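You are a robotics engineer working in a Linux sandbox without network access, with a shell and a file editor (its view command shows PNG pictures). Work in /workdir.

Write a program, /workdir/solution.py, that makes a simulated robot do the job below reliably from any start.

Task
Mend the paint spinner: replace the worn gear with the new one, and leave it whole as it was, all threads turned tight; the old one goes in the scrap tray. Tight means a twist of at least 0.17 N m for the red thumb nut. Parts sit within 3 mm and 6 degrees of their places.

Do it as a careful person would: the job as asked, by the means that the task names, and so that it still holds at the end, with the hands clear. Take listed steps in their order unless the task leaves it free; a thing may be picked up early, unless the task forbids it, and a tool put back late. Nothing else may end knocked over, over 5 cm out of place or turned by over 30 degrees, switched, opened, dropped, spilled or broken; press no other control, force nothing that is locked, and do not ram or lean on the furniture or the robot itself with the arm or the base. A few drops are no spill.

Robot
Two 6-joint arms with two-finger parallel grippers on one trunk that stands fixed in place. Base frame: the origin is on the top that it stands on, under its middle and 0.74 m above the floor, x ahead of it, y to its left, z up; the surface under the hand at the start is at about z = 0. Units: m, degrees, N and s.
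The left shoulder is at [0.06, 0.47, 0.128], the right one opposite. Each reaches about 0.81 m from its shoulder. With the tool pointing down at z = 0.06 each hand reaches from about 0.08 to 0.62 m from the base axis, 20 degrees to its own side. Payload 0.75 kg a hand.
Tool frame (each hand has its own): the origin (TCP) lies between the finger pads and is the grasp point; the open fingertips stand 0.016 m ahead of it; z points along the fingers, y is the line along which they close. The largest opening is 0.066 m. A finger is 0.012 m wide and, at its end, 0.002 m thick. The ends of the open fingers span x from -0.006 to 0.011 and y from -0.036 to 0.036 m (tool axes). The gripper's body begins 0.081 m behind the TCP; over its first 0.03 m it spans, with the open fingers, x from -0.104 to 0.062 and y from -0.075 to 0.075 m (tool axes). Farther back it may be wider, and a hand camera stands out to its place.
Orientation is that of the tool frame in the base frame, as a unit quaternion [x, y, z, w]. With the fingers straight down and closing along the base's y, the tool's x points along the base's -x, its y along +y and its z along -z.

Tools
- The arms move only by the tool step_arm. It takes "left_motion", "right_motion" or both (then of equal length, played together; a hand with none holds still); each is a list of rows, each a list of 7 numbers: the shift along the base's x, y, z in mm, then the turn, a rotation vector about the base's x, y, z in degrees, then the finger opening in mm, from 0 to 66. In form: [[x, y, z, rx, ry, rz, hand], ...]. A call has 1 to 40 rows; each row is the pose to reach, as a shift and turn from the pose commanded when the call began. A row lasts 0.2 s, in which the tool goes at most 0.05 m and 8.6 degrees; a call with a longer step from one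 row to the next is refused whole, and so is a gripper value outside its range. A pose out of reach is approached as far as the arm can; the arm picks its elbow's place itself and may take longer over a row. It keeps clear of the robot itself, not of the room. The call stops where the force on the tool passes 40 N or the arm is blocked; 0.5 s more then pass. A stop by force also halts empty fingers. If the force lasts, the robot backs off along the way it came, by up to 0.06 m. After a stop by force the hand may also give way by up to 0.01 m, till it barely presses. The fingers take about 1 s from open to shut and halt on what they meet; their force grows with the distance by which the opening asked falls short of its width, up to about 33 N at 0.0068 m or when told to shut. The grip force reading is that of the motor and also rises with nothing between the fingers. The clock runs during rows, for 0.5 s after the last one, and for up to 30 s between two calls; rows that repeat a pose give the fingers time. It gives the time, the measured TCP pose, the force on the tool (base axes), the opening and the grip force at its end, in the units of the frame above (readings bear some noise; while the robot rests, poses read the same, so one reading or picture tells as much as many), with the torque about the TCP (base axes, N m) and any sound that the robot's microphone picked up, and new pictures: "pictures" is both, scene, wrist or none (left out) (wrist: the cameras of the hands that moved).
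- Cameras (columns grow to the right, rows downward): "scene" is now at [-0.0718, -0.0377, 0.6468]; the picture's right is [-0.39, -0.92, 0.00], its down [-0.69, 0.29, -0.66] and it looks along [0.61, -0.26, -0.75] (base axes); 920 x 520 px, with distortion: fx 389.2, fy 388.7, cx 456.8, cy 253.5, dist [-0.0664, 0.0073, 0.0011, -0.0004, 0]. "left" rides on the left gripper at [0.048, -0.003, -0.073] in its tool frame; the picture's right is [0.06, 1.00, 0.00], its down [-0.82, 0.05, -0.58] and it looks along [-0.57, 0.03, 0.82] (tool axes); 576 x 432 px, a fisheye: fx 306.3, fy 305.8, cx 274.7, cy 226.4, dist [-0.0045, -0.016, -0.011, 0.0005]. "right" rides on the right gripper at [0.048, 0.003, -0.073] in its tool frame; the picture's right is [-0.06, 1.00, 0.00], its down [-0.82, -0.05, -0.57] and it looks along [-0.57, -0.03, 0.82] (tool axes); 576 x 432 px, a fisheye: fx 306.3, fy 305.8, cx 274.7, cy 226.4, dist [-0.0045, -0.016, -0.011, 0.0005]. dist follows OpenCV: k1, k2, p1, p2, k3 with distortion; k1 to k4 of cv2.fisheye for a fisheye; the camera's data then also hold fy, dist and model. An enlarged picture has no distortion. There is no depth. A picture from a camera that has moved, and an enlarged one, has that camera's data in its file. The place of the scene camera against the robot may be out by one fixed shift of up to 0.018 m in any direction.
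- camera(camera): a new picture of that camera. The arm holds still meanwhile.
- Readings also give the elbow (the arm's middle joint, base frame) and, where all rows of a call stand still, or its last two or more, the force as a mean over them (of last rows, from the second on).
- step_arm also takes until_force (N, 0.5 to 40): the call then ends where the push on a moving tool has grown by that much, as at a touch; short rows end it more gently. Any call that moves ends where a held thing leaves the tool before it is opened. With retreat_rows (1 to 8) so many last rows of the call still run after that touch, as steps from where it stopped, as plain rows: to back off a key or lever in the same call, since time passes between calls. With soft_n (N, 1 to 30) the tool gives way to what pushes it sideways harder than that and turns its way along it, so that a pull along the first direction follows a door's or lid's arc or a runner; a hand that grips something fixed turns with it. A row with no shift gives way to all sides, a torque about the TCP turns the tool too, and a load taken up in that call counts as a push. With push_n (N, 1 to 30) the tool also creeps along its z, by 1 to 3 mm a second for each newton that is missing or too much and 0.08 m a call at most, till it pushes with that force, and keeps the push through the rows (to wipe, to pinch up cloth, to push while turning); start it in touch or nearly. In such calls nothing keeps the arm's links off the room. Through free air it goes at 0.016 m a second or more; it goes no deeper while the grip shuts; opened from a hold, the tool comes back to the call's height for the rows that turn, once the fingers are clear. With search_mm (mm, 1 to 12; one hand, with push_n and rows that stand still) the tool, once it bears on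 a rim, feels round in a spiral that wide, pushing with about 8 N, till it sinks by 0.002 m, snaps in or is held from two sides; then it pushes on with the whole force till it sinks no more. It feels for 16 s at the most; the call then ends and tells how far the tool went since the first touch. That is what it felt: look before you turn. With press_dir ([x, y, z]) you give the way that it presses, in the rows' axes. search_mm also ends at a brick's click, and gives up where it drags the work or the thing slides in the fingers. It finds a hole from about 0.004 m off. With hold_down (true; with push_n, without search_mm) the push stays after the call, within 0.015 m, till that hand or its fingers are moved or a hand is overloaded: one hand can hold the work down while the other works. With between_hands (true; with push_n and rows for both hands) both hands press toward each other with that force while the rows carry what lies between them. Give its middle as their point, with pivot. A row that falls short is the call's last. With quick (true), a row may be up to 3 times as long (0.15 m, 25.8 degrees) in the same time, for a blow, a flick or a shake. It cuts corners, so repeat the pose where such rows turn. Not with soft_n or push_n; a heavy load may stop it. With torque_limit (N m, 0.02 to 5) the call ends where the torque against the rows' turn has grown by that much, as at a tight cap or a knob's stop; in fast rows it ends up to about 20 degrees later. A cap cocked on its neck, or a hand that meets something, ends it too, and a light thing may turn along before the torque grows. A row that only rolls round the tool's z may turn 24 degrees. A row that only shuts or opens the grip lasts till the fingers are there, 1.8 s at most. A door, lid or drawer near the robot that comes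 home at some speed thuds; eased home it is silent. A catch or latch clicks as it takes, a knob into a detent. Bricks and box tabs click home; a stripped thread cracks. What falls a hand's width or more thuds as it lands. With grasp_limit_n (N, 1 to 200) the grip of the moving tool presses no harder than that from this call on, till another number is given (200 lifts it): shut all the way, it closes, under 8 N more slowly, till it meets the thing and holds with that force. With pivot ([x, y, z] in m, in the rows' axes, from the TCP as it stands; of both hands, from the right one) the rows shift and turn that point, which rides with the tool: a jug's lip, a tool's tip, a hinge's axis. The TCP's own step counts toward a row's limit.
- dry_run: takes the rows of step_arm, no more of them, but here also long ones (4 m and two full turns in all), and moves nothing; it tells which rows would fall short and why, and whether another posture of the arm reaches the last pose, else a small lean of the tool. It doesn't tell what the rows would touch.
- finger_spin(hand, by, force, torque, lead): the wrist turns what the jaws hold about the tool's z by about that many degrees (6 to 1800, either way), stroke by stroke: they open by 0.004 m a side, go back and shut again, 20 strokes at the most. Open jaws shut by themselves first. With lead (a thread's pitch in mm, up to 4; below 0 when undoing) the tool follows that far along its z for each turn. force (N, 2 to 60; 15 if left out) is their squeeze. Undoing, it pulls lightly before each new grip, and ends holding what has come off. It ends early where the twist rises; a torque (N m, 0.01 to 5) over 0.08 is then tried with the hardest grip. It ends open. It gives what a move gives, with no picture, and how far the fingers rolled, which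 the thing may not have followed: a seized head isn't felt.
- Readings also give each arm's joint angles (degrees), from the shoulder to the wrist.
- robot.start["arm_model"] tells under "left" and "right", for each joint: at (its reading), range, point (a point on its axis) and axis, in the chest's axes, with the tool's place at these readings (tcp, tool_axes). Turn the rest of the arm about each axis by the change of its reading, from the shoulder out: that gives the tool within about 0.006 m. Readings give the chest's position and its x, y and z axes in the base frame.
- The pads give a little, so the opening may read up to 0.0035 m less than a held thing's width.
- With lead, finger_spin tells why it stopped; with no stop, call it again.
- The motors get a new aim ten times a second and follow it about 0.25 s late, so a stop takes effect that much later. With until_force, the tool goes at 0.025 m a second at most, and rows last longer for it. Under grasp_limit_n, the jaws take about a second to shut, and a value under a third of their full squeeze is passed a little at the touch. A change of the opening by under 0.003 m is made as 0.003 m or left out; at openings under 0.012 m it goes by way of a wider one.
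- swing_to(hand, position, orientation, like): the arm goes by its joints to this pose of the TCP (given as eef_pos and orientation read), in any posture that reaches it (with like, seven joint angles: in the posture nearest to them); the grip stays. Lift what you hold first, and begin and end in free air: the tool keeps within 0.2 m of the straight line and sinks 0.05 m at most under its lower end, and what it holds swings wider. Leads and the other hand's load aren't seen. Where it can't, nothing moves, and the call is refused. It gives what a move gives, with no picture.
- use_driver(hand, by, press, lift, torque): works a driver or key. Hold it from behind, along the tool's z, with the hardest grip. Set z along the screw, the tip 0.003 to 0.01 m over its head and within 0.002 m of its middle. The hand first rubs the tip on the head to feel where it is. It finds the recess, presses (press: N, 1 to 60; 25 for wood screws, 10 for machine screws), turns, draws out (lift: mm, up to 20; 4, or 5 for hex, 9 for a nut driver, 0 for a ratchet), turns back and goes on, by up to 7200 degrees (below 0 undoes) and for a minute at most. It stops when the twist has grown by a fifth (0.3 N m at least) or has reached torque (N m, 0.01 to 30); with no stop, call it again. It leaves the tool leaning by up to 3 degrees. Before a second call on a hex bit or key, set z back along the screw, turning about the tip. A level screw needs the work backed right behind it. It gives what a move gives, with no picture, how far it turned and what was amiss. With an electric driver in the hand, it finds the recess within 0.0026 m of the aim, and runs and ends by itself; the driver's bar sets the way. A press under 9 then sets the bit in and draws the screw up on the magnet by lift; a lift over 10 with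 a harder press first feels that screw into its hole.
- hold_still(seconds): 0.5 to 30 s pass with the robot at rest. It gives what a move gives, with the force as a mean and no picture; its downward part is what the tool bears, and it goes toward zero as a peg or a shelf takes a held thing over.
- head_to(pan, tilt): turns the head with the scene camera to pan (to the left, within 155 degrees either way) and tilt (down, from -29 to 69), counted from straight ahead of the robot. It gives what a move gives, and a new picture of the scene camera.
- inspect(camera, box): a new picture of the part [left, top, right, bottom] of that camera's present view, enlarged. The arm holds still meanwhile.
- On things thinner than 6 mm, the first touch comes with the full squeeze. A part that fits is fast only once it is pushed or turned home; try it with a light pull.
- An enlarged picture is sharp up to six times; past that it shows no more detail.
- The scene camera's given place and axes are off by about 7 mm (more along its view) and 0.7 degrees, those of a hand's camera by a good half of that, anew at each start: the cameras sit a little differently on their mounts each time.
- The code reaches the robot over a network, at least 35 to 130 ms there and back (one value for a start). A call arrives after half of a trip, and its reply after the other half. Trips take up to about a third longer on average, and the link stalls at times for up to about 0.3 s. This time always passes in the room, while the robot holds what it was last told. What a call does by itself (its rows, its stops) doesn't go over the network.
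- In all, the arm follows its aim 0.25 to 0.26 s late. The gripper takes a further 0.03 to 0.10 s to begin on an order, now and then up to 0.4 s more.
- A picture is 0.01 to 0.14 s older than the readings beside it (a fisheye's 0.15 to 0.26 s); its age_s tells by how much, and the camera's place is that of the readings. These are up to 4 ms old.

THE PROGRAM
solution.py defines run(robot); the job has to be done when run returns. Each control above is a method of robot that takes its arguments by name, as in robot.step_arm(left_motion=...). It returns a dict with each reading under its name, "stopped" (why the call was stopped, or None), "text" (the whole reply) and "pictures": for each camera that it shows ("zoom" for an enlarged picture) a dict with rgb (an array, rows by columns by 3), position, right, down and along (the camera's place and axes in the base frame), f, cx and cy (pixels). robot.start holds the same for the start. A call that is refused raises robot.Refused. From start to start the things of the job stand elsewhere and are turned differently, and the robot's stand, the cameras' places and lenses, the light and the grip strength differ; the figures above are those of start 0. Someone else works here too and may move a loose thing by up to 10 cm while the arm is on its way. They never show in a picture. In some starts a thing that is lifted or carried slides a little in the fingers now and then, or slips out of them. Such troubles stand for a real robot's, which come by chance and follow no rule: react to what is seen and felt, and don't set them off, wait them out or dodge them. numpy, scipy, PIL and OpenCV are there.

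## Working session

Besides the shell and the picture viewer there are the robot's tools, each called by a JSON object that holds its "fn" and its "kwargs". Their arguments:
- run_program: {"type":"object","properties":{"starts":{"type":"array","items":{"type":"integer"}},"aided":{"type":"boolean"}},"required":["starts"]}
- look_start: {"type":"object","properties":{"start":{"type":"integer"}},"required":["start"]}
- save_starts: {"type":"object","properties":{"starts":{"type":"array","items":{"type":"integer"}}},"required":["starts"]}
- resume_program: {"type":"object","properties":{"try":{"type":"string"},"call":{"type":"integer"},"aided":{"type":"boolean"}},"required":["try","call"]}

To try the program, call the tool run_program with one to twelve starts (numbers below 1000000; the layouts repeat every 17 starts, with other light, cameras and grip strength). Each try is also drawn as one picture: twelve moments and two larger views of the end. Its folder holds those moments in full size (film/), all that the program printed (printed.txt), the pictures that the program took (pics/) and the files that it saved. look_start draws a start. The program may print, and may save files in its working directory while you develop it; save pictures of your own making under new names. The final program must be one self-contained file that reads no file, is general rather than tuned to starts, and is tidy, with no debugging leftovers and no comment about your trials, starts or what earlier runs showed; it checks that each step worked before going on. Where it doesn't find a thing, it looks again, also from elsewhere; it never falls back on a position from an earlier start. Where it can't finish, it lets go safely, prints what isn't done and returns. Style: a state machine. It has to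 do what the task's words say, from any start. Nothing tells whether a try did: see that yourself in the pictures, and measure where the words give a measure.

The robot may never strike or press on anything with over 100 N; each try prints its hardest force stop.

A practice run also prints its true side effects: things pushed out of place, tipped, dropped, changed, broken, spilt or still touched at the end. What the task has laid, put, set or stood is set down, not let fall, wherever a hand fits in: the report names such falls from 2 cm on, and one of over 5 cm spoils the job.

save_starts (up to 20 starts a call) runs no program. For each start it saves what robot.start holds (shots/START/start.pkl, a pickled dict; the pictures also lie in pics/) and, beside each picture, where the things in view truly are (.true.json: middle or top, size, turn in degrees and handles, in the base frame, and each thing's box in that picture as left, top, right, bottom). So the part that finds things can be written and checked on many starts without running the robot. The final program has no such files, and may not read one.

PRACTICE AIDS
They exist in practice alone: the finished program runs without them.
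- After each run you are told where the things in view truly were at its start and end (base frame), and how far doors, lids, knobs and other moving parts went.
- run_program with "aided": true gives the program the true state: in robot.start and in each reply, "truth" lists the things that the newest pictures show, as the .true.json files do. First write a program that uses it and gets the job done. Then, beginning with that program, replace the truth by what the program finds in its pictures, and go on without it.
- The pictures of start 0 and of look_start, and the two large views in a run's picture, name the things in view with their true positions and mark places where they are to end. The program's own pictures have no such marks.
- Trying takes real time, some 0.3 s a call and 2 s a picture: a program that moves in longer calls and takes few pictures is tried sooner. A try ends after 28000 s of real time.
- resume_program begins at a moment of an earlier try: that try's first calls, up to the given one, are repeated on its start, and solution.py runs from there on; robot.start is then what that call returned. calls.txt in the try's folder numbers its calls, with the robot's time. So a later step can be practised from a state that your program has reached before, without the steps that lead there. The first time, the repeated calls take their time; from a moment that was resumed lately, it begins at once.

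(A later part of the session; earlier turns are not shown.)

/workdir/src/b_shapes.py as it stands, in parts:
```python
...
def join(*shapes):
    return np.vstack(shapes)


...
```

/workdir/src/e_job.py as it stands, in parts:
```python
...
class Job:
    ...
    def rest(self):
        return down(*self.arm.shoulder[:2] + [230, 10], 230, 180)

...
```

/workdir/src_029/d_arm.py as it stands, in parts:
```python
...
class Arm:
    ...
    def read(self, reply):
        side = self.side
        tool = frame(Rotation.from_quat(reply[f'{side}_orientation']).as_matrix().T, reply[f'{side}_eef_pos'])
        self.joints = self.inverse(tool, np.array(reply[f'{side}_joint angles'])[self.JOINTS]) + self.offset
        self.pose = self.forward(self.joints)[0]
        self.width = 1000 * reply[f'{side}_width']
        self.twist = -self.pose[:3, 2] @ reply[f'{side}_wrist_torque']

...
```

```bash
cd /workdir && grep -n -A75 "STATE UNSCREW" runs/031_start41/printed.txt | grep -vE "grip|roll" | cut -c1-190 | tail -30; echo; awk '/STATE PICK/{f=1} f' runs/031_start41/printed.txt | head -32 | cut -c1-200
```

```text
84-[87 131s]   see red nut m 0.94 [262.8  -3.   80.8] tilt [ 0.2 -0.1] yaw -9.3 d [0.3 0.3 1.5] 0.3s
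89-[92 141s]     move [263.2  -2.9 132.5] e [-0.44  0.95  0.6   0.26  0.01  0.05] w 34.4 F [-0.7, -1.9, -1.0]
90-[92 141s] STATE PICK red nut real 693
91-[93 142s]     move [264.7  -0.6 132.2] e [ 0.71  0.71  0.27  0.15 -0.15  0.12] w 34.4 F [-0.8, -0.2, -0.2]
92-[94 142s]   see platter m 0.78 [262.7  -2.6  55.6] tilt [-0.2 -0.2] yaw -10.2 d [-0.   1.   1.4] 0.2s
93-[95 144s]     move [264.8  -2.3 131. ] e [ 2.38  0.53 -0.96  0.25 -0.13  0.1 ] w 34.4 F [4.4, 10.3, 1.3]
94-[96 144s]   see red nut m 0.90 [262.9  -3.   80.9] tilt [-0.4  0.5] yaw -5.1 d [ 0.2 -0.3  5.3] 0.3s
95-[97 146s]     move [265.4  -4.5 132.4] e [ 2.87 -1.97  0.46 -0.31  0.04 -0.29] w 46.5 F [-1.2, -5.2, -2.2]
96-[98 149s]     settle [263.6  -2.5 113.9] e [ 0.56 -0.21 -2.98 -0.02 -0.05 -0.11] w 46.5 F [1.9, 5.5, -1.5]
97-[99 149s]   see red nut m 0.97 [263.1  -3.3  81.2] tilt [0.1 0. ] yaw -5.1 d [ 0.2 -0.3  0.3] 0.3s
98-[100 150s]     press [262.6  -3.6  99.9] e [-0.13 -0.78 -1.24 -0.05  0.07  0.  ] w 46.5 F [-3.6, -6.3, 0.3]
100-[103 156s]     move [261.2  -7.1 120.3] e [ -1.47  -3.52 -11.68  -1.63   0.86   0.13] w 24.1 F [-4.6, -9.0, -14.4]
101-[104 156s]   see red nut m 0.91 [261.5  -6.7 101.3] tilt [0.2 1.3] yaw -4.4 d [-0.2 -0.  -0.2] 0.3s
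102-[104 156s]   hold [-1.1 -0.  19. ] tilt [-0.8  0. ] yaw 1.0
103-[104 156s] STATE PARK red nut real 751
104-[105 157s] !! step_arm stopped in row 3 (right hand): the force on the tool passed its limit at 40 N (the readings are from after the stop); the commanded pose is now the measured one []
105-[108 158s] DROP red nut far 3 13 hand [275. -31. 104.] spinner [263.  -3.] [{'name': 'red thumb nut', 'centre': [0.277, -0.049, 0.09], 'tilt': 0, 'foot_top_z': [0.083, 0.097]}]
106-[108 158s]     move [274.8 -31.  104.5] e [0. 0. 0. 0. 0. 0.] w 22.4 F [2.0, -7.0, 2.9]
107-PARK: injected drop
108-[108 158s] STATE RECOVER red nut real 783
109-[109 158s]     move [274.8 -31.  104.5] e [  0.     0.   -27.46  -0.     0.    -0.  ] w 22.4 F [2.0, -7.0, 2.9]
110-RECOVER: row 1 steps farther than a row can; nothing moved
111-[109 158s] STATE RECOVER red nut real 784
112-[110 159s] STATE PARK red nut real 792
113-[111 162s]     move [ 233.8 -311.6  123.3] e [-6.11 -2.3  -8.65 -1.07  1.45 -0.01] w 22.4 F [-0.7, 0.8, -14.5]
114-[112 162s]   see red nut m 0.26 [ 237.3 -319.6   98.3] tilt [ 1.3 27.3] yaw -87.9 d [ 4.  -8.5 -6. ] 6.8s
115-[112 162s]   hold [-1.1 -0.  19. ] tilt [-0.8  0. ] yaw 1.0
116-[113 171s] !! step_arm stopped in row 4 (right hand): the force on the tool passed its limit at 58 N (the readings are from after the stop); the commanded pose is now the measured one []
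117-[113 171s]     move [ 238.2 -305.6   93. ] e [0. 0. 0. 0. 0. 0.] w 22.4 F [-1.7, -2.6, -0.9]
118-PARK: stopped in row 4 (right hand): the force on the tool passed its limit at 58 N (the readings are from after the stop); the commanded pose is now the measured one

[92 141s] STATE PICK red nut real 693
[93 142s]     move [264.7  -0.6 132.2] e [ 0.71  0.71  0.27  0.15 -0.15  0.12] w 34.4 F [-0.8, -0.2, -0.2]
[94 142s]   see platter m 0.78 [262.7  -2.6  55.6] tilt [-0.2 -0.2] yaw -10.2 d [-0.   1.   1.4] 0.2s
[95 144s]     move [264.8  -2.3 131. ] e [ 2.38  0.53 -0.96  0.25 -0.13  0.1 ] w 34.4 F [4.4, 10.3, 1.3]
[96 144s]   see red nut m 0.90 [262.9  -3.   80.9] tilt [-0.4  0.5] yaw -5.1 d [ 0.2 -0.3  5.3] 0.3s
[97 146s]     move [265.4  -4.5 132.4] e [ 2.87 -1.97  0.46 -0.31  0.04 -0.29] w 46.5 F [-1.2, -5.2, -2.2]
[98 149s]     settle [263.6  -2.5 113.9] e [ 0.56 -0.21 -2.98 -0.02 -0.05 -0.11] w 46.5 F [1.9, 5.5, -1.5]
[99 149s]   see red nut m 0.97 [263.1  -3.3  81.2] tilt [0.1 0. ] yaw -5.1 d [ 0.2 -0.3  0.3] 0.3s
[100 150s]     press [262.6  -3.6  99.9] e [-0.13 -0.78 -1.24 -0.05  0.07  0.  ] w 46.5 F [-3.6, -6.3, 0.3]
[102 153s]     grip [262.3  -4.2 100. ] e [-0.3  -0.59  0.02 -0.13  0.19 -0.15] w 24.1 F [2.1, 6.4, 0.2] q7 0.3 tw 0.03
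[103 156s]     move [261.2  -7.1 120.3] e [ -1.47  -3.52 -11.68  -1.63   0.86   0.13] w 24.1 F [-4.6, -9.0, -14.4]
[104 156s]   see red nut m 0.91 [261.5  -6.7 101.3] tilt [0.2 1.3] yaw -4.4 d [-0.2 -0.  -0.2] 0.3s
[104 156s]   hold [-1.1 -0.  19. ] tilt [-0.8  0. ] yaw 1.0
[104 156s] STATE PARK red nut real 751
[105 157s] !! step_arm stopped in row 3 (right hand): the force on the tool passed its limit at 40 N (the readings are from after the stop); the commanded pose is now the measured one [] {}
[108 158s] DROP red nut far 3 13 hand [275. -31. 104.] spinner [263.  -3.] [{'name': 'red thumb nut', 'centre': [0.277, -0.049, 0.09], 'tilt': 0, 'foot_top_z': [0.083, 0.097]}]
[108 158s]     move [274.8 -31.  104.5] e [0. 0. 0. 0. 0. 0.] w 22.4 F [2.0, -7.0, 2.9]
PARK: injected drop
[108 158s] STATE RECOVER red nut real 783
[109 158s]     move [274.8 -31.  104.5] e [  0.     0.   -27.46  -0.     0.    -0.  ] w 22.4 F [2.0, -7.0, 2.9]
RECOVER: row 1 steps farther than a row can; nothing moved
[109 158s] STATE RECOVER red nut real 784
[110 159s] STATE PARK red nut real 792
[111 162s]     move [ 233.8 -311.6  123.3] e [-6.11 -2.3  -8.65 -1.07  1.45 -0.01] w 22.4 F [-0.7, 0.8, -14.5]
[112 162s]   see red nut m 0.26 [ 237.3 -319.6   98.3] tilt [ 1.3 27.3] yaw -87.9 d [ 4.  -8.5 -6. ] 6.8s
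[112 162s]   hold [-1.1 -0.  19. ] tilt [-0.8  0. ] yaw 1.0
[113 171s] !! step_arm stopped in row 4 (right hand): the force on the tool passed its limit at 58 N (the readings are from after the stop); the commanded pose is now the measured one [] {}
[113 171s]     move [ 238.2 -305.6   93. ] e [0. 0. 0. 0. 0. 0.] w 22.4 F [-1.7, -2.6, -0.9]
PARK: stopped in row 4 (right hand): the force on the tool passed its limit at 58 N (the readings are from after the stop); the commanded pose is now the measured one
[113 171s] STATE RECOVER red nut real 902
[114 174s]     move [ 236.1 -306.1  126.8] e [-2.15 -0.56 -5.11 -0.91  0.87  0.3 ] w 22.4 F [-0.9, 0.3, -14.6]
[115 174s] STATE PARK red nut real 939
```

```bash
cd /workdir && awk '/STATE UNSCREW/{f=1} /STATE PICK/{f=0} f' runs/031_start41/printed.txt | cut -c1-150 | tail -42; cat > u1.py <<'E'
import re,glob,numpy as np
for f in sorted(glob.glob('runs/02[4-9]_start*/printed.txt')+glob.glob('runs/031_start*/printed.txt')):
    L=open(f).read().split('\n'); 
    try: i=next(k for k,l in enumerate(L) if 'STATE UNSCREW' in l); j=next(k for k,l in enumerate(L) if 'STATE PARK' in l)
    except StopIteration: continue
    out=[];pz=None
    for l in L[i:j]:
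        m=re.search(r'see (platter|red nut) m \S+ \[([^\]]*)\]',l)
        if 'STATE PICK' in l: out.append('|')
        if m:
            z=float(m[2].split()[2])
            if m[1]=='platter': pz=z; fresh=True
            elif pz is not None and z-pz-20<12: out.append('%.1f'%(z-pz-20)); 
    last=[l for l in L[i:j] if ' move ' in l][-1]
    print(f[5:-12],' '.join(out[-14:]),'  ',re.search(r'e \[\s*\S+\s+\S+\s+(\S+)',last)[1],re.search(r'F \[.*, (\S+)\]',last)[1])
E
python3 u1.py
```

```text
[50 76s]     settle [265.9   0.2 111.4] e [ 2.08  1.73 -0.51  0.24 -0.36 -0.25] w 45.6 F [4.9, 9.8, 0.8]
[51 76s]   see red nut m 0.90 [263.7  -2.5  75.8] tilt [0.2 0. ] yaw -8.0 d [ 0.2 -0.1 -0.1] 0.3s
[52 80s]     settle [264.3  -1.6 111.5] e [ 0.24  0.15 -0.27  0.17 -0.08 -0.04] w 45.6 F [1.9, 4.9, -0.2]
[53 80s]   see red nut m 0.90 [263.5  -2.5  75.9] tilt [0.3 0.1] yaw -8.0 d [-0.2  0.   0.1] 0.3s
[54 81s]     press [263.6  -3.9  94.8] e [-0.18 -1.46 -1.12 -0.44  0.23 -0.07] w 45.6 F [-4.6, -9.9, -0.8]
[56 82s]   see platter m 0.94 [263.5  -2.4  56. ] tilt [ 0.2 -0. ] yaw -11.3 d [ 0.  -0.3  0.9] 0.1s
[57 82s]   see red nut m 0.86 [263.7  -2.3  75.8] tilt [ 0.4 -0.1] yaw -8.0 d [ 0.1  0.2 -0.1] 0.3s
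[58 84s]     grip [263.7  -4.7  96.1] e [ 0.09 -0.79  1.28 -0.16  0.01  0.1 ] w 23.8 F [-0.6, 0.3, 0.2] q7 159.6 tw -0.03
[59 88s]     roll [261.8  -4.1  96.9] e [-1.85 -0.23  1.18 -0.24  0.06 -0.63] w 22.1 F [-4.8, -10.0, -0.2] q7 -159.1 tw -0.09
[60 89s]     grip [262.   -3.7  96.9] e [-1.64  0.18  1.23 -0.01  0.14  0.23] w 34.2 F [-3.6, -5.5, -0.4] q7 -160.1 tw -0.09
[61 92s]     roll [263.5  -3.2  97.1] e [-0.11  0.7   1.43  0.18 -0.01  0.73] w 34.2 F [-0.2, -0.3, 0.0] q7 159.2 tw 0.10
[62 92s]   see platter m 0.91 [262.2  -3.8  55.7] tilt [0.4 0.1] yaw -12.1 d [-1.2 -1.4 -0.3] 0.2s
[63 92s]   see red nut m 0.88 [263.   -2.2  76.7] tilt [ 0.3 -0.4] yaw -2.7 d [-0.6  0.1  0.9] 0.3s
[64 94s]     grip [263.1  -2.6  96.9] e [-0.53  1.27  1.21  0.15 -0.16  0.25] w 22.4 F [-0.1, 0.2, 0.4] q7 159.9 tw 0.06
[65 97s]     roll [263.3  -2.7  97.8] e [-0.33  1.18  1.25  0.32 -0.08 -0.65] w 22.4 F [-0.1, 1.6, -0.6] q7 -159.3 tw -0.08
[66 98s]     grip [263.5  -3.   97.8] e [-0.12  0.9   1.26  0.29  0.02 -0.18] w 34.2 F [-0.5, 0.8, -0.3] q7 -159.8 tw -0.10
[67 102s]     roll [264.4  -3.4  99.2] e [ 0.78  0.5   2.62  0.19 -0.18  1.16] w 34.2 F [-1.6, -4.4, -0.6] q7 158.8 tw 0.06
[68 102s]   see platter m 0.88 [262.9  -3.3  55.6] tilt [ 0.3 -0.1] yaw -12.1 d [ 0.7  0.5 -0.1] 0.1s
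[69 102s]   see red nut m 0.88 [263.4  -2.6  77.5] tilt [ 0.2 -0.3] yaw -5.5 d [ 0.3 -0.3  0.9] 0.3s
[70 104s]     grip [263.   -2.5  99.2] e [-0.63  1.4   2.67  0.25  0.08  0.27] w 22.4 F [0.3, 2.9, 0.5] q7 159.7 tw 0.11
[71 107s]     roll [263.3  -2.6  99.9] e [-0.33  1.29  2.38  0.43 -0.03 -0.53] w 22.4 F [0.8, 4.1, 1.4] q7 -159.4 tw -0.12
[72 108s]     grip [264.   -3.  100.1] e [ 0.37  0.89  2.65  0.38 -0.19 -0.12] w 34.4 F [1.3, 4.4, -0.2] q7 -159.8 tw -0.03
[73 111s]     roll [264.   -3.   99.9] e [ 0.37  0.89  2.45  0.34 -0.17  0.83] w 34.4 F [0.2, 1.2, -0.9] q7 159.2 tw 0.08
[74 111s]   see platter m 0.86 [262.6  -3.2  55.7] tilt [ 0.3 -0.1] yaw -11.3 d [-0.3  0.1  0.1] 0.2s
[75 111s]   see red nut m 0.92 [262.9  -3.1  78.4] tilt [ 0.2 -0.1] yaw -9.4 d [-0.5 -0.6  0.9] 0.3s
[76 113s]     grip [263.   -2.7 100. ] e [-0.64  1.18  2.58  0.41 -0.08  0.34] w 22.7 F [0.3, 1.2, 0.2] q7 159.7 tw 0.13
[77 117s]     roll [263.6  -2.7 100.6] e [-0.04  1.19  2.2   0.43 -0.03 -0.62] w 22.4 F [0.0, 1.0, -0.2] q7 -159.4 tw -0.11
[78 118s]     grip [263.5  -3.4  99.3] e [-0.14  0.48  0.97  0.34 -0.09 -0.13] w 34.4 F [0.2, 1.8, -0.2] q7 -159.8 tw -0.07
[79 121s]     roll [263.6  -4.4 100.9] e [-0.05 -0.51  2.52 -0.06 -0.08  1.1 ] w 34.4 F [-2.7, -3.7, -0.6] q7 158.9 tw 0.07
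[80 121s]   see platter m 0.92 [262.7  -3.4  55.7] tilt [ 0.3 -0. ] yaw -12.1 d [ 0.1 -0.3 -0. ] 0.1s
[81 121s]   see red nut m 0.93 [262.5  -3.3  79.3] tilt [0.3 0. ] yaw -3.8 d [-0.4 -0.2  0.8] 0.2s
[82 123s]     grip [263.   -4.1 100.8] e [-0.65 -0.2   2.47  0.09  0.08  0.44] w 23.0 F [-1.1, 0.8, 1.3] q7 159.5 tw 0.11
[83 126s]     roll [262.4  -3.5 101.6] e [-1.27  0.37  2.37  0.17 -0.01 -0.35] w 22.4 F [-1.6, 1.1, 1.6] q7 -159.5 tw -0.12
[84 127s]     grip [263.4  -3.6 101.7] e [-0.28  0.26  2.41  0.02 -0.22  0.17] w 34.4 F [-2.5, -3.2, -2.0] q7 -160.0 tw 0.00
[85 131s]     roll [263.4  -3.5 100.3] e [-0.26  0.37  1.05  0.16 -0.16  0.44] w 34.4 F [4.0, 8.9, 0.0] q7 159.6 tw 0.08
[86 131s]   see platter m 0.90 [262.8  -3.6  54.3] tilt [ 0.2 -0. ] yaw -11.0 d [ 0.1 -0.2 -1.4] 0.2s
[87 131s]   see red nut m 0.94 [262.8  -3.   80.8] tilt [ 0.2 -0.1] yaw -9.3 d [0.3 0.3 1.5] 0.3s
[88 133s]     grip [262.8  -4.3  99.7] e [-0.86 -0.43  0.46 -0.    0.01  0.11] w 23.2 F [-2.9, -5.0, -0.8] q7 159.9 tw -0.04
[89 136s]     roll [262.6  -3.6 100.7] e [-1.07  0.27  0.6   0.13  0.09 -0.51] w 22.4 F [0.7, 1.8, 0.0] q7 -159.4 tw -0.10
[90 137s]     grip [263.   -4.9 101.4] e [-0.69 -1.04  1.3  -0.28 -0.09 -0.08] w 34.4 F [-3.5, -6.4, -2.0] q7 -159.8 tw -0.03
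[91 139s]     roll [262.8  -4.  103. ] e [-0.89 -0.13  2.85  0.03 -0.06  1.22] w 34.4 F [-3.5, -6.5, -1.2] q7 -1.1 tw 0.08
[92 141s]     move [263.2  -2.9 132.5] e [-0.44  0.95  0.6   0.26  0.01  0.05] w 34.4 F [-0.7, -1.9, -1.0]
024_start13 0.6 0.6 0.3 1.1 2.2 2.9 3.7 4.6 5.6 | 5.9 6.4    137.5] -1.1
024_start32 -0.0 0.2 0.1 0.1 1.2 1.9 2.7 2.9 4.7 5.5 | 6.2 6.6    132.1] -1.2
024_start4 0.8 0.7 0.5 0.3 1.1 2.1 2.9 3.8 4.8 5.5 | 6.7 6.9    134.6] 1.5
024_start41 0.6 0.3 0.5 0.1 1.1 1.7 2.7 3.6 4.6 5.4 | 6.1 6.7    132.9] -0.3
024_start43 0.6 0.3 0.3 1.0 1.9 2.9 3.7 4.6 5.5 | 5.9 6.5    138.4] 2.0
024_start48 0.5 0.3 0.3 0.3 1.2 2.0 2.9 3.8 4.8 5.6 | 6.6 6.5    136.3] -0.4
024_start51 0.9 0.7 0.3 1.2 1.9 2.8 3.7 4.7 5.6 | 6.0 6.4 6.4    134.1] 0.0
024_start58 0.6 0.3 1.1 2.0 2.8 3.8 4.6 5.4 6.2 | 6.1 6.5 6.4 6.5    134.6] -3.6
024_start63 0.1 0.1 0.1 0.0 1.0 1.9 2.8 3.6 5.0 5.3 6.1 | 5.8 6.3    134.4] -1.7
024_start65 0.5 0.4 0.4 0.1 1.1 1.9 2.7 3.7 4.6 5.4 6.3 | 6.3 6.4    136.7] 1.5
024_start67 0.7 0.5 0.2 1.1 1.8 2.1 3.6 4.6 5.4 | 6.1 6.3 6.3    135.3] -1.5
024_start69 0.5 0.4 0.1 1.2 2.0 2.8 3.8 4.7 5.3 6.5 | 6.1 6.9 6.7    134.8] -0.5
027_start70 0.6 0.2 0.3 0.2 1.0 1.8 2.8 3.7 4.5 5.5 | 5.7 5.9 6.0    136.8] 1.2
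027_start71 0.5 0.4 0.6 0.2 1.1 2.1 2.9 3.9 4.7 5.6 | 6.3 6.3    137.8] -0.1
027_start72 0.4 0.5 0.5 0.2 1.2 2.1 2.8 3.8 4.6 5.6 | 6.5 6.5    137.6] 1.8
027_start73 0.6 0.5 0.4 1.1 2.0 3.0 3.7 4.8 5.7 | 6.5 6.1    134.4] -0.1
027_start74 0.7 0.4 0.4 0.2 1.0 1.8 2.8 3.6 4.3 5.4 | 6.4 6.7    135.1] 0.4
027_start75 0.6 0.4 0.1 1.1 2.0 2.9 3.8 4.6 5.6 | 6.9 6.6 6.4    134.6] -1.5
027_start76 0.6 0.4 0.5 0.2 1.1 2.0 2.8 3.8 4.6 5.6 | 6.4 6.7    137.3] 1.4
027_start77 0.4 0.1 0.1 0.2 1.1 2.0 2.9 3.8 4.6 5.4 | 6.3 6.1    137.2] -0.2
027_start78 0.6 0.7 0.4 1.0 2.7 3.0 3.9 4.6 5.6 | 6.3 6.5 6.8    133. -2.1
027_start79 0.6 0.5 0.3 0.2 1.0 1.9 2.7 3.8 4.6 5.5 | 6.4 6.5 6.4    133.4] -0.9
027_start80 0.5 0.2 0.3 -0.1 1.3 1.9 2.7 3.7 4.6 5.5 | 6.2 6.4    136. -1.6
027_start82 0.6 0.5 0.6 0.3 1.0 2.0 2.9 3.8 4.6 5.5 | 6.1 6.2 6.4    136.2] 2.2
029_start0 0.6 0.5 0.2 1.2 2.0 3.1 3.8 4.7 5.5 | 6.6 6.7    135.1] 1.6
029_start1 0.4 0.6 0.6 0.2 1.1 2.0 3.0 3.7 4.7 5.5 | 5.9 6.1    135.7] -1.1
029_start2 0.7 0.6 0.3 1.2 2.0 2.8 3.7 4.7 5.4 | 6.2 6.5    137.4] -0.2
029_start27 0.7 0.3 0.3 0.2 1.1 1.9 3.0 3.8 4.6 5.6 | 6.6 6.6    138.7] -1.6
029_start28 0.6 0.5 0.3 1.1 2.0 2.9 3.8 4.6 5.6 | 6.4 6.3    137.3] -2.5
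029_start32 0.7 0.8 0.7 0.1 1.1 1.9 2.8 3.7 5.1 5.4 | 6.3 6.5 6.4    132.7] 0.9
029_start4 0.5 0.5 0.6 0.2 1.1 1.9 3.0 3.8 4.7 5.7 | 6.2 6.6    136.6] -1.5
029_start5 0.5 0.6 0.7 0.1 1.1 1.9 3.1 3.8 4.8 5.5 | 6.2 6.6 6.6    135.6] 0.5
029_start6 0.5 0.4 0.2 1.0 2.0 2.8 3.7 4.5 5.5 | 6.4 6.5 6.3    137.4] -1.7
029_start7 0.5 0.4 0.3 1.2 2.1 3.0 3.8 4.6 5.6 | 6.2 6.4 6.3    134.9] 0.4
029_start8 0.5 0.2 0.2 1.2 2.0 3.0 3.8 4.5 5.5 | 6.2 6.1    136.3] -0.4
029_start9 0.6 0.2 0.3 1.2 2.1 3.0 3.9 4.8 5.7 | 6.9 6.5    135.7] -1.2
031_start1 0.4 0.5 0.4 0.3 1.0 2.0 2.7 3.6 4.6 5.4 | 6.0 6.2    134.4] -1.2
031_start13 0.7 0.7 0.4 0.4 0.3 1.1 2.0 2.9 3.9 4.7 5.6 | 6.1 6.6    137.5] -1.9
031_start28 1.0 0.8 0.7 0.4 1.2 2.0 3.0 3.8 4.6 5.4 | 6.4 6.4 6.7    137.2] -0.6
031_start3 0.2 0.1 0.1 0.3 1.2 2.0 2.9 3.8 3.7 5.6 | 6.1 6.5 6.6    137.4] 0.0
031_start32 0.6 0.9 1.1 0.9 0.1 1.0 1.9 2.8 3.6 4.6 5.5 | 5.6 6.0    132.9] 1.7
031_start41 0.8 0.7 0.8 -0.2 1.0 1.9 2.7 3.6 6.5 | 5.3 5.6    120.3] -14.4
031_start43 0.9 0.2 0.0 1.0 2.0 2.9 3.7 4.6 5.4 | 6.4 6.4 6.6    136.9] 1.9
031_start48 0.5 0.8 0.8 0.3 1.2 2.0 3.0 3.9 4.8 5.6 | 6.5 6.4 6.3    136.3] -1.8
031_start6 0.5 0.1 0.3 1.0 1.9 2.7 3.7 4.5 5.5 | 6.4 6.2    137. 2.9
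031_start8 0.4 0.3 0.6 0.3 1.1 2.0 2.9 3.7 4.6 5.4 | 6.7 6.7    137.2] -1.7
```

```bash
cd /workdir && for s in 1 28 32 3 6 8 13 43 48; do echo "== $s"; grep -E "DROP|^[A-Z]|tipped|!!" runs/031_start$s/printed.txt | cut -c1-215 | sed 's/; the commanded pose.*//; s/foot_top.*//' | uniq | head -16; done
```

```text
== 1
[109 169s] DROP red nut far 5 9 hand [228. -22. 135.] spinner [355. -81.] [{'name': 'red thumb nut', 'centre': [0.095, 0.168, 0.012], 'tilt': 90, '
PARK: injected drop
[129 218s] !! step_arm None [] {'heard': 'thud'}
[132 220s] DROP red nut far 7 15 hand [ 144. -113.  129.] spinner [355. -81.] [{'name': 'red thumb nut', 'centre': [0.239, -0.016, 0.015], 'tilt': 180, '
[132 220s]   tipped [ 91.6 165.   11.5] tilt [0. 0.] yaw -149.5 0 [ 146.5 -203.7   -1. ] tilt [0. 0.] yaw 162.0 50 q [ 93.49  10.03 103.13 -32.34  80.58 109.43]
RETRIEVE: injected drop
[149 261s] !! step_arm stopped in row 3 (right hand): the held thing left the tool
[149 261s]   tipped [233.5 -18.2  20.9] tilt [-0. -0.] yaw -111.0 0 [ 146.5 -203.7   -1. ] tilt [0. 0.] yaw 162.0 0 q [69.06 30.33 78.36  0.07 71.25  0.1 ]
RETRIEVE: stopped in row 3 (right hand): the held thing left the tool
[171 296s]   tipped [233.8 -15.7  20.7] tilt [-1.3  0.9] yaw -111.0 0 [ 146.5 -203.7   -1. ] tilt [0. 0.] yaw 162.0 0 q [ 71.44 -11.88 121.35   0.07  70.53  89.03]
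[190 330s]   tipped [ 149.6 -204.3    9. ] tilt [0.1 0.5] yaw 162.0 -32 [ 146.5 -203.7   -1. ] tilt [0. 0.] yaw 162.0 50 q [102.67   2.21 120.91 -41.51  88.4  133.9 ]
[209 369s]   tipped [ 144.5 -202.2   11.5] tilt [0. 0.] yaw 162.0 0 [ 146.5 -203.7   -1. ] tilt [0. 0.] yaw 162.0 50 q [102.28   2.49 121.11 -41.63  88.24 133.7 ]
RETRIEVE: the red nut is nowhere to be seen
Not done: park the red nut, park the platter, park the bridge, park the black gear, scrap the worn gear, fit the new gear, fit the black gear, fit the bridge, fit the platter, fit the red nut, tighten the nut, put t
== 28
UNSCREW: the fingers have not got the red nut
[135 203s] DROP red nut far 4 8 hand [ 222. -151.  136.] spinner [275. -14.] [{'name': 'red thumb nut', 'centre': [0.29, -0.157, 0.015], 'tilt': 0, '
PARK: injected drop
== 32
[119 201s] DROP red nut far 3 11 hand [ 254. -177.  133.] spinner [283. -27.] [{'name': 'red thumb nut', 'centre': [0.289, -0.092, 0.071], 'tilt': 0, '
PARK: injected drop
[154 277s] !! step_arm None [] {'heard': 'thud'}
[157 279s] DROP red nut far 4 9 hand [ 221. -262.  131.] spinner [283. -27.] [{'name': 'red thumb nut', 'centre': [0.267, -0.182, 0.015], 'tilt': 0, '
PARK: injected drop
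[190 336s] !! step_arm stopped in row 1 (right hand): the force on the tool passed its limit at 40 N (the readings are from after the stop)
PARK: stopped in row 1 (right hand): the force on the tool passed its limit at 40 N (the readings are from after the stop)
[200 351s] !! step_arm stopped in row 1 (right hand): the force on the tool passed its limit at 40 N (the readings are from after the stop)
PARK: stopped in row 1 (right hand): the force on the tool passed its limit at 40 N (the readings are from after the stop)
[211 367s] !! step_arm stopped in row 1 (right hand): the force on the tool passed its limit at 40 N (the readings are from after the stop)
PARK: stopped in row 1 (right hand): the force on the tool passed its limit at 40 N (the readings are from after the stop)
== 3
[115 176s] !! step_arm None [] {'heard': 'thud'}
[118 178s] DROP red nut far 9 18 hand [ 390. -350.  137.] spinner [303. -42.] [{'name': 'red thumb nut', 'centre': [0.392, -0.26, 0.019], 'tilt': 0, '
PARK: injected drop
PICK: the fingers do not get round the red nut
PICK: the red nut is not where it should be
PICK: the fingers do not get round the red nut
== 6
[92 138s] DROP red nut far 1 11 hand [ 270. -106.  136.] spinner [274. -12.] [{'name': 'red thumb nut', 'centre': [0.299, 0.012, 0.071], 'tilt': 180, '
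PARK: injected drop
[107 168s] !! step_arm None [] {'heard': 'thud'}
[110 169s] DROP red nut far 14 21 hand [ 504. -415.  132.] spinner [274. -12.] [{'name': 'red thumb nut', 'centre': [0.527, -0.325, 0.007], 'tilt': 0, '
[110 169s]   tipped [302.7  10.1  74.2] tilt [ 1.3 -1.4] yaw -116.8 0 [ 499.9 -470.    -0.4] tilt [ 0. -0.] yaw -90.0 0 q [  7.11  18.66  83.21  -0.17  77.79 -79.83]
RETRIEVE: injected drop
== 8
[98 153s] DROP red nut far 1 8 hand [ 269. -121.  136.] spinner [313. -45.] [{'name': 'red thumb nut', 'centre': [0.309, -0.044, 0.091], 'tilt': 0, '
PARK: injected drop
[120 180s] DROP red nut far 1 8 hand [ 270. -120.  134.] spinner [313. -45.] [{'name': 'red thumb nut', 'centre': [0.324, 0.0, 0.071], 'tilt': 180, '
PARK: injected drop
[157 259s]   tipped [328.9  -1.3  74.3] tilt [-0.3  0.5] yaw -119.9 0 [ 500.1 -470.     0.1] tilt [ 0. -0.] yaw -90.0 0 q [  0.28  17.33  84.26  -0.15  77.89 -89.51]
[166 279s] !! step_arm stopped in row 13 (right hand): the held thing left the tool
[166 279s]   tipped [ 500.4 -469.9    9.9] tilt [0.1 0.2] yaw -90.0 -32 [ 500.1 -470.     0.1] tilt [ 0. -0.] yaw -90.0 50 q [ 14.72  21.61  83.44 -30.81  84.34 -69.36]
RETRIEVE: stopped in row 13 (right hand): the held thing left the tool
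[191 345s] !! step_arm stopped in row 4 (right hand): the arm was blocked
[191 345s]   tipped [ 457.  -561.6   12.6] tilt [0. 0.] yaw 30.9 0 [ 500.1 -470.     0.1] tilt [ 0. -0.] yaw -90.0 50 q [ -18.11   32.9    88.89   46.3    83.81 -126.83]
RETRIEVE: stopped in row 4 (right hand): the arm was blocked
[214 394s] !! step_arm stopped in row 16 (right hand): the arm was blocked
[214 394s]   tipped [ 241.2 -172.9   20.6] tilt [0. 0.] yaw -89.8 0 [ 500.1 -470.     0.1] tilt [ 0. -0.] yaw -90.0 50 q [ -18.13   26.35   84.86   44.45   89.89 -117.94]
RETRIEVE: stopped in row 16 (right hand): the arm was blocked
[237 441s] !! step_arm stopped in row 3 (right hand): the arm was blocked
[237 441s]   tipped [ 238.9 -169.6   20.6] tilt [0. 0.] yaw -90.0 0 [ 500.1 -470.     0.1] tilt [ 0. -0.] yaw -90.0 50 q [ -18.06   28.51   86.06   45.74   88.56 -121.6 ]
== 13
[110 188s] DROP red nut far 2 9 hand [274. -32. 138.] spinner [361. -74.] [{'name': 'red thumb nut', 'centre': [0.309, -0.035, 0.071], 'tilt': 180, '
PARK: injected drop
[132 244s] !! step_arm None [] {'heard': 'thud'}
[135 246s] DROP red nut far 11 16 hand [ 154. -206.  128.] spinner [361. -74.] [{'name': 'red thumb nut', 'centre': [0.03, -0.35, 0.007], 'tilt': 0, '
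[135 246s]   tipped [311.6 -42.5  76.6] tilt [0. 0.] yaw 58.1 0 [ 146.8 -203.7   -0.4] tilt [ 0. -0.] yaw -18.0 50 q [  42.15    2.79  121.41   41.77   87.23 -133.79]
RETRIEVE: injected drop
RETRIEVE: the red nut is nowhere to be seen
Not done: park the red nut, park the platter, park the bridge, park the black gear, scrap the worn gear, fit the new gear, fit the black gear, fit the bridge, fit the platter, fit the red nut, tighten the nut, put t
== 43
[109 167s] !! step_arm None [] {'heard': 'thud'}
[112 169s] DROP red nut far 5 15 hand [ 357. -214.  138.] spinner [290. -20.] [{'name': 'red thumb nut', 'centre': [0.305, -0.127, 0.015], 'tilt': 180, '
PARK: injected drop
[126 204s]   tipped [ 308.7 -131.6   24.5] tilt [-0.8  0.2] yaw -126.3 0 [ 500.  -470.     0.3] tilt [ 0. -0.] yaw -90.0 0 q [53.84 19.49 99.3  -1.16 59.96  0.62]
RETRIEVE: the fingers do not get round the red nut
[135 221s]   tipped [ 308.9 -131.6   24.7] tilt [-1.   0.3] yaw -126.4 0 [ 500.  -470.     0.3] tilt [ 0. -0.] yaw -90.0 0 q [53.74 19.64 99.19 -0.99 59.98  0.54]
RETRIEVE: the fingers do not get round the red nut
[144 238s]   tipped [ 308.8 -131.5   25.1] tilt [-1.4  0.9] yaw -126.3 0 [ 500.  -470.     0.3] tilt [ 0. -0.] yaw -90.0 0 q [54.26 19.69 99.05 -2.29 60.36  1.69]
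RETRIEVE: the fingers do not get round the red nut
[154 257s]   tipped [ 308.6 -131.4   24.9] tilt [-1.4  0.5] yaw -126.3 0 [ 500.  -470.     0.3] tilt [ 0. -0.] yaw -90.0 0 q [54.07 19.42 99.27 -1.58 60.12  0.9 ]
RETRIEVE: the fingers do not get round the red nut
[163 275s]   tipped [ 308.6 -131.2   24.8] tilt [-1.6  1. ] yaw -126.3 0 [ 500.  -470.     0.3] tilt [ 0. -0.] yaw -90.0 0 q [54.36 19.71 99.06 -2.41 60.38  1.85]
RETRIEVE: the fingers do not get round the red nut
Not done: park the red nut, park the platter, park the bridge, park the black gear, scrap the worn gear, fit the new gear, fit the black gear, fit the bridge, fit the platter, fit the red nut, tighten the nut, put t
== 48
[114 172s] DROP red nut far 1 8 hand [ 276. -129.  136.] spinner [309. -47.] [{'name': 'red thumb nut', 'centre': [0.309, -0.049, 0.091], 'tilt': 0, '
PARK: injected drop
[139 207s] DROP red nut far 2 8 hand [ 264. -153.  136.] spinner [309. -47.] [{'name': 'red thumb nut', 'centre': [0.286, -0.095, 0.071], 'tilt': 180, '
PARK: injected drop
[174 281s]   tipped [285.6 -92.1  73.8] tilt [0.2 0.3] yaw -120.8 0 [ 456.2 -414.2    7.5] tilt [0. 0.] yaw 98.0 0 q [ 7.55  9.61 95.54  0.35 74.53 88.98]
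[193 316s]   tipped [ 454.7 -415.7   22.4] tilt [-0.1  0.6] yaw 98.0 -32 [ 456.2 -414.2    7.5] tilt [0. 0.] yaw 98.0 50 q [ 29.92  20.23  94.5  -44.94  89.68 122.75]
[211 354s]   tipped [ 455.7 -417.2   20. ] tilt [0. 0.] yaw 98.0 0 [ 456.2 -414.2    7.5] tilt [0. 0.] yaw 98.0 50 q [ 29.93  19.56  95.15 -45.    88.82 122.86]
```

```bash
cd /workdir && ls runs/031_start8/film | head -20; awk -F'[][ ]' '$2>=157 && $2<=196' runs/031_start8/printed.txt | cut -c1-190; awk -F'[][ ]' '$2>=186 && $2<=214' runs/031_start32/printed.txt | cut -c1-150 | head -12
```

```text
00_0s.png
01_29s.png
02_52s.png
03_80s.png
04_106s.png
05_136s.png
06_163s.png
07_201s.png
08_240s.png
09_302s.png
10_384s.png
11_473s.png
[157 259s]     move [ 502.  -467.9  136.7] e [ 1.3  -0.78  1.56 -0.14 -0.24  0.02] w 45.7 F [2.7, -0.2, 1.1]
[157 259s]   tipped [328.9  -1.3  74.3] tilt [-0.3  0.5] yaw -119.9 0 [ 500.1 -470.     0.1] tilt [ 0. -0.] yaw -90.0 0 q [  0.28  17.33  84.26  -0.15  77.89 -89.51]
[158 263s]     move [ 500.6 -469.9  136.9] e [ 0.54  0.03  1.73 -0.08 -0.18  0.04] w 45.7 F [2.2, -1.7, 0.4]
[159 263s]   see red nut m 0.82 [ 500.4 -469.9   -3.1] tilt [0.1 0.2] yaw -88.7 d [ 0.3  0.1 -3.2] 0.2s
[160 268s]     move [ 500.2 -396.5  116.8] e [-0.33  2.11 -0.36  0.19  0.19 -0.02] w 45.7 F [-1.8, -0.7, -2.4]
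[161 272s]     settle [ 504.7 -459.3   33.7] e [ 0.41  1.56 -1.78  0.03  0.21  0.33] w 45.7 F [6.4, 2.2, -1.6]
[162 272s]   see red nut m 0.82 [ 500.8 -469.5   -3.3] tilt [-0.1 -0.2] yaw -88.7 d [ 0.4  0.4 -0.2] 0.3s
[163 273s]     press [ 502.4 -459.3   19.1] e [ 1.77  1.62 -0.24  0.46 -0.39  0.24] w 45.7 F [-1.0, 0.2, 1.4]
[165 276s]     grip [ 503.2 -458.7   18.7] e [ 0.8   0.62 -0.39  0.08 -0.23  0.07] w 23.6 F [1.5, 0.1, 0.4] q7 -59.5 tw 0.08
[166 279s] !! step_arm stopped in row 13 (right hand): the held thing left the tool; the commanded pose is now the measured one [] {'heard': 'thud'}
[166 279s]     move [ 502.1 -458.8  137. ] e [0. 0. 0. 0. 0. 0.] w 0.0 F [-3.9, -1.5, -1.9]
[166 279s]   tipped [ 500.4 -469.9    9.9] tilt [0.1 0.2] yaw -90.0 -32 [ 500.1 -470.     0.1] tilt [ 0. -0.] yaw -90.0 50 q [ 14.72  21.61  83.44 -30.81  84.34 -69.36]
[166 279s] STATE RECOVER red nut real 1030
[168 281s]     grip [ 504.2 -458.4  141.9] e [ 2.1   0.41  4.89  0.41 -1.02  0.29] w 21.9 F [8.0, 1.6, -0.8] q7 -69.5 tw 0.09
[169 282s] STATE RETRIEVE red nut real 1035
[170 286s]     move [ 499.4 -469.4  135.3] e [-0.1   0.12  0.21  0.03  0.04  0.22] w 21.9 F [-2.3, -0.6, -1.9]
[171 286s]   see red nut m 0.10 [ 496.  -438.6   24.3] tilt [0.2 1.4] yaw -91.6 d [-3.5 31.  16.2] 1.8s
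[171 286s]   lying [ 497.5 -439.6   12.6] tilt [0. 0.] yaw 170.9 0.07
[172 293s]     move [310.8 -46.  136.5] e [-2.57 -1.15  1.39 -0.38  0.07  0.22] w 21.9 F [-4.4, -7.4, -2.2]
[173 293s]   see red nut m 0.12 [312.8 -48.3  79.1] tilt [0.3 0.2] yaw -5.3 d [-0.6 -3.4  0.3] 1.8s
[173 293s]   lying [325.4 -46.9  77.1] tilt [0. 0.] yaw 137.5 0.05
[174 301s]     move [ 290.  -460.1  229.8] e [-0.1  -0.1  -0.17  0.08  0.14 -0.29] w 21.9 F [1.5, 0.4, 0.2]
[176 305s]     move [ 444.  -543.8  135.2] e [-0.57  0.79  0.11  0.03 -0.03  0.02] w 21.9 F [-2.5, 0.6, -1.4]
[177 305s]   see red nut m 0.24 [ 456.8 -565.3   -6.3] tilt [9.5 7.2] yaw -89.9 d [ 12.3 -20.7 -14.5] 3.5s
[177 305s]   lying [ 458.5 -560.6   12.6] tilt [0. 0.] yaw 30.9 0.84
[178 305s]   lying [ 457.  -561.6   12.6] tilt [0. 0.] yaw 30.9 0.73
[180 317s]     move [ 453.8 -563.4  136.3] e [-0.61 -0.26  1.2  -0.03  0.18 -0.05] w 46.1 F [-5.1, 0.6, -1.9]
[181 320s]     settle [ 459.7 -564.4   41. ] e [ 1.38 -0.43 -0.76 -0.28 -0.09  0.19] w 46.1 F [2.2, -1.5, -1.7]
[182 324s]     settle [ 459.7 -564.9   41.4] e [ 1.37 -0.84 -0.36 -0.13 -0.17 -0.17] w 46.1 F [5.0, -1.4, -0.4]
[183 327s]     settle [ 456.8 -564.    40.5] e [-1.54  0.04 -1.23  0.12  0.61  0.19] w 46.1 F [-4.3, 0.7, -2.1]
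[184 328s]     press [ 455.9 -562.9   27.8] e [ 1.17  0.3   2.08  0.02 -0.41  0.09] w 46.1 F [-1.3, 0.4, 3.1]
[185 329s]     press [ 454.7 -562.7   24.3] e [ 0.75  0.3   1.79  0.13 -0.31  0.09] w 46.1 F [-1.2, -0.1, 2.7]
[187 331s]     grip [ 454.6 -562.1   23.9] e [-0.1   0.6  -0.41  0.11  0.03 -0.11] w 22.4 F [5.1, -0.7, -0.2] q7 135.5 tw -0.07
[188 334s]     move [ 453.8 -562.4  136.1] e [-0.84  0.31  0.93  0.03 -0.32 -0.25] w 22.4 F [1.6, -1.1, -0.4]
[190 344s]     move [ 499.7 -462.9  132.2] e [-0.42 14.34  3.09 -0.41 -0.5   1.91] w 22.4 F [0.2, 4.5, -0.5]
[191 345s] !! step_arm stopped in row 4 (right hand): the arm was blocked; the commanded pose is now the measured one [] {}
[191 345s]     move [ 498.3 -461.9   61.7] e [0. 0. 0. 0. 0. 0.] w 22.4 F [-0.9, 0.3, -4.1]
[191 345s]   tipped [ 457.  -561.6   12.6] tilt [0. 0.] yaw 30.9 0 [ 500.1 -470.     0.1] tilt [ 0. -0.] yaw -90.0 50 q [ -18.11   32.9    88.89   46.3    83.81 -126.83]
[191 345s] STATE RECOVER red nut real 1184
[192 349s]     move [ 503.7 -462.9  152.7] e [ 5.45 -1.04 17.56 -0.73 -2.35 -0.26] w 22.4 F [-2.4, 0.8, -0.8]
[194 354s]     move [ 240.4 -169.4  135.9] e [ 0.02 -2.03  0.73  0.03 -0.04  0.03] w 22.4 F [-0.9, -2.6, -1.6]
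[195 354s]   see red nut m 0.40 [ 240.7 -170.9  108.7] tilt [ 0.5 -1.7] yaw -85.6 d [ 1.1  0.8 -3.4] 6.3s
[195 354s]   hold [ 2.3  0.9 23.8] tilt [-0.2  0.3] yaw -0.0
[196 362s]     move [ 241.9 -167.4   40.6] e [ 1.05  0.26 -0.38 -0.1  -0.14  0.16] w 22.4 F [1.8, 1.5, -1.2]
[186 333s]     press [ 222.  -262.7   27. ] e [ 1.59 -0.27  0.4  -0.06 -0.12 -0.27] w 23.7 F [-0.9, -2.1, 10.1]
[187 334s]     press [ 222.  -262.8   26.3] e [ 1.62 -0.3   2.7   0.01 -0.21 -0.28] w 23.8 F [-2.0, -2.2, 19.6]
[188 334s]     press [ 222.  -263.    24.1] e [ 1.67 -0.58  3.57 -0.01 -0.39 -0.14] w 23.7 F [-1.4, -3.1, 21.4]
[189 335s]     press [ 222.1 -262.6   22.9] e [ 1.7  -0.18  5.39  0.08 -0.32  0.01] w 23.7 F [-3.0, -3.5, 23.4]
[190 336s] !! step_arm stopped in row 1 (right hand): the force on the tool passed its limit at 40 N (the readings are from after the stop); the comma
[190 336s] STATE RECOVER red nut real 1161
[192 342s]     move [ 223.  -261.   134.8] e [ 0.83  1.35  2.94  0.71 -0.31 -0.37] w 23.7 F [-2.5, -2.1, -3.0]
[193 343s] STATE PARK red nut real 1181
[194 345s]     move [ 220.4 -263.8  133.6] e [-0.45  0.03  1.83  0.15  0.04 -0.09] w 23.7 F [-2.1, -2.6, -0.3]
[195 345s]   see red nut m 0.76 [ 220.  -260.8  117.7] tilt [ 0.2 -0.2] yaw -92.2 d [-0.   0.5  3.8] 0.9s
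[195 345s]   hold [-2.8  0.3 16. ] tilt [ 0.6 -0.1] yaw 2.3
[196 348s]     move [ 219.  -263.    29.2] e [-1.48 -0.11 -0.54 -0.35 -0.04  0.2 ] w 23.7 F [-1.3, -0.5, -0.6]
```

View /workdir/runs/031_start43/film.png

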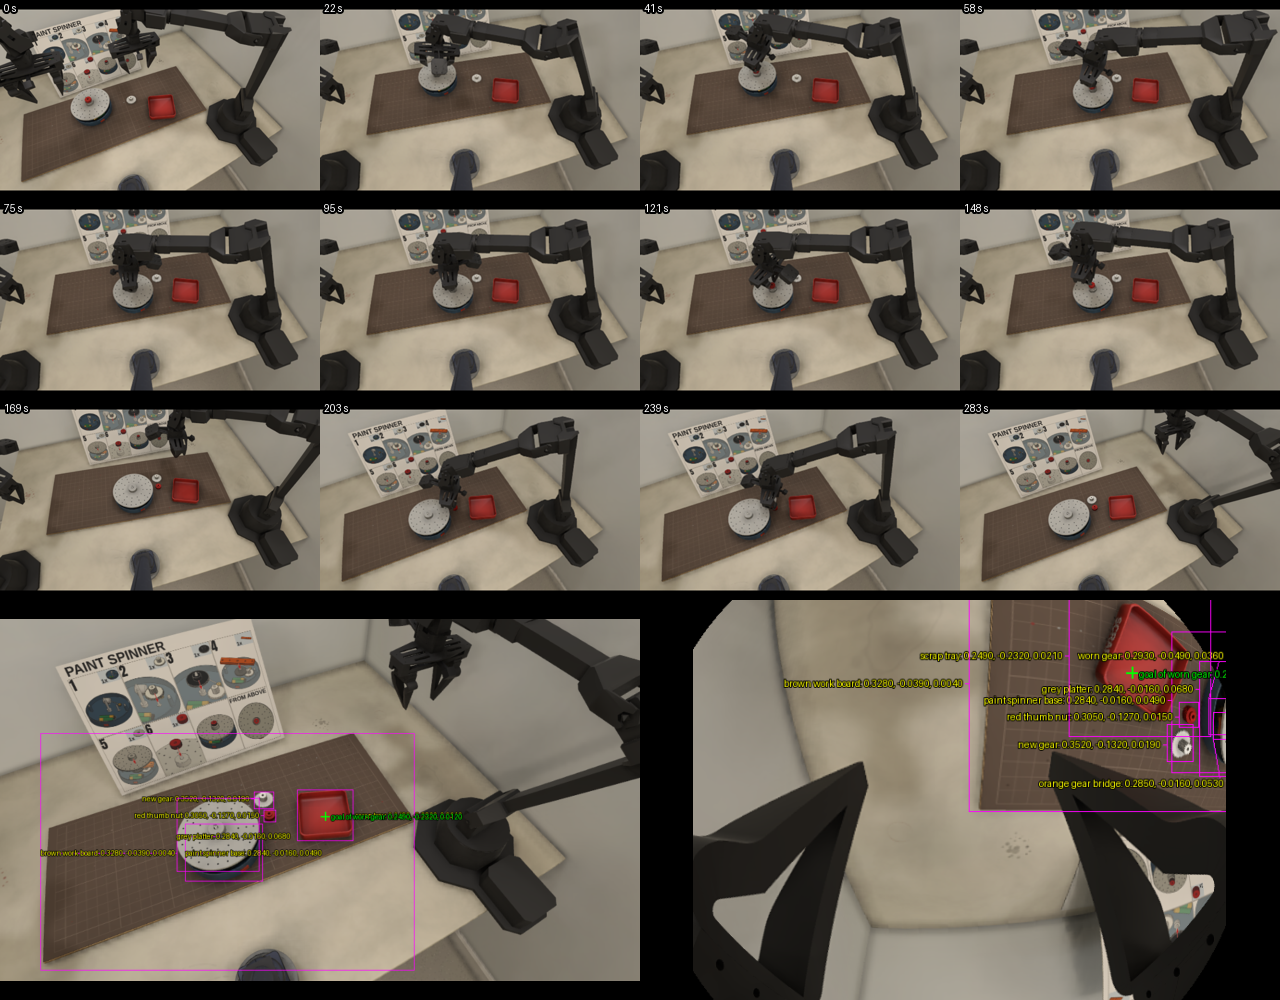

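```bash
cd /workdir && grep -B9 -A2 "fingers have not got" runs/031_start28/printed.txt | cut -c1-170; cat > u2.py <<'E'
import re,glob,numpy as np
free=[];rest=[]
for f in sorted(glob.glob('runs/02[4-9]_start*/printed.txt')):
    st=''; prev=None
    for l in open(f):
        if 'STATE' in l: st=l.split('STATE')[1].split()[0]
        m=re.search(r'(press|move) \[([^\]]*)\] e \[([^\]]*)\] w (\S+) F \[.*, (\S+)\]',l)
        if not m: continue
        p=np.array(m[2].split(),float); e=np.array(m[3].split(),float); F=float(m[5])
        if m[1]=='press' and st in('PARK','SCRAP') and prev=='move': free.append((F,e[2],f[5:-12]))
        if m[1]=='move' and st=='PICK' and float(m[4])<33 and p[2]>120: rest.append((F,f[5:-12]))
        prev=m[1]
print(np.percentile([x[0] for x in free],[0,50,90,99,100]),sorted(free)[-6:])
print(np.percentile([x[0] for x in rest],[0,1,50,99,100]),sorted(rest)[:4])
E
python3 u2.py
```

```text
[46 71s]     settle [277.5 -11.6 112.6] e [ 1.6   1.36 -1.01  0.15 -0.13  0.13] w 45.6 F [4.0, 9.7, 0.3]
[47 71s]   see red nut m 0.90 [275.8 -14.1  77.3] tilt [-0.1  0.1] yaw 9.2 d [ 0.  -0.4 -0.3] 0.3s
[48 75s]     settle [275.7 -12.9 112.4] e [-0.41  0.44 -0.86 -0.02  0.12 -0.08] w 45.6 F [-0.1, -0.6, -1.7]
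[49 75s]   see red nut m 0.90 [275.  -14.3  77.2] tilt [0.2 0.3] yaw 9.2 d [-0.7 -0.2 -0.1] 0.3s
[50 77s]     press [275.5 -12.9  99.5] e [-0.21  1.07  2.3   0.43 -0.19 -0.06] w 45.6 F [-0.1, 1.0, 2.2]
[51 77s]     press [275.  -14.5  92.6] e [-0.62 -0.32 -1.27 -0.17  0.18 -0.08] w 45.6 F [-4.1, -8.0, -0.4]
[53 78s]   see platter m 1.00 [275.7 -14.   56.9] tilt [-0.2  0.1] yaw 5.9 d [-0.2 -0.4 -0.2] 0.2s
[54 78s]   see red nut m 0.91 [275.8 -13.7  77.1] tilt [-0.1  0.1] yaw 9.2 d [ 0.8  0.5 -0. ] 0.3s
[55 80s]     grip [275.6 -14.2  92.1] e [ 0.52  0.31 -0.47  0.08  0.08 -0.33] w 30.9 F [3.0, 7.3, -0.2] q7 160.2 tw -0.15
UNSCREW: the fingers have not got the red nut
[55 80s] STATE RECOVER red nut real 282
[57 82s]     grip [275.9 -15.2  92.4] e [ 0.3  -0.99  0.27 -0.16  0.01  0.09] w 52.9 F [-2.5, -4.3, -2.6] q7 160.1 tw 0.00
[0.6 2.8 3.5 4.  4. ] [(3.7, np.float64(0.99), '027_start72'), (3.8, np.float64(1.61), '029_start28'), (3.8, np.float64(2.29), '027_start74'), (4.0, np.float64(-0.03), '027_start77'), (4.0, np.float64(0.45), '027_start72'), (4.0, np.float64(0.99), '024_start32')]
[-5.    -4.074 -1.     2.6    4.5  ] [(-5.0, '029_start1'), (-4.8, '029_start27'), (-4.7, '027_start74'), (-4.5, '024_start63')]
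```

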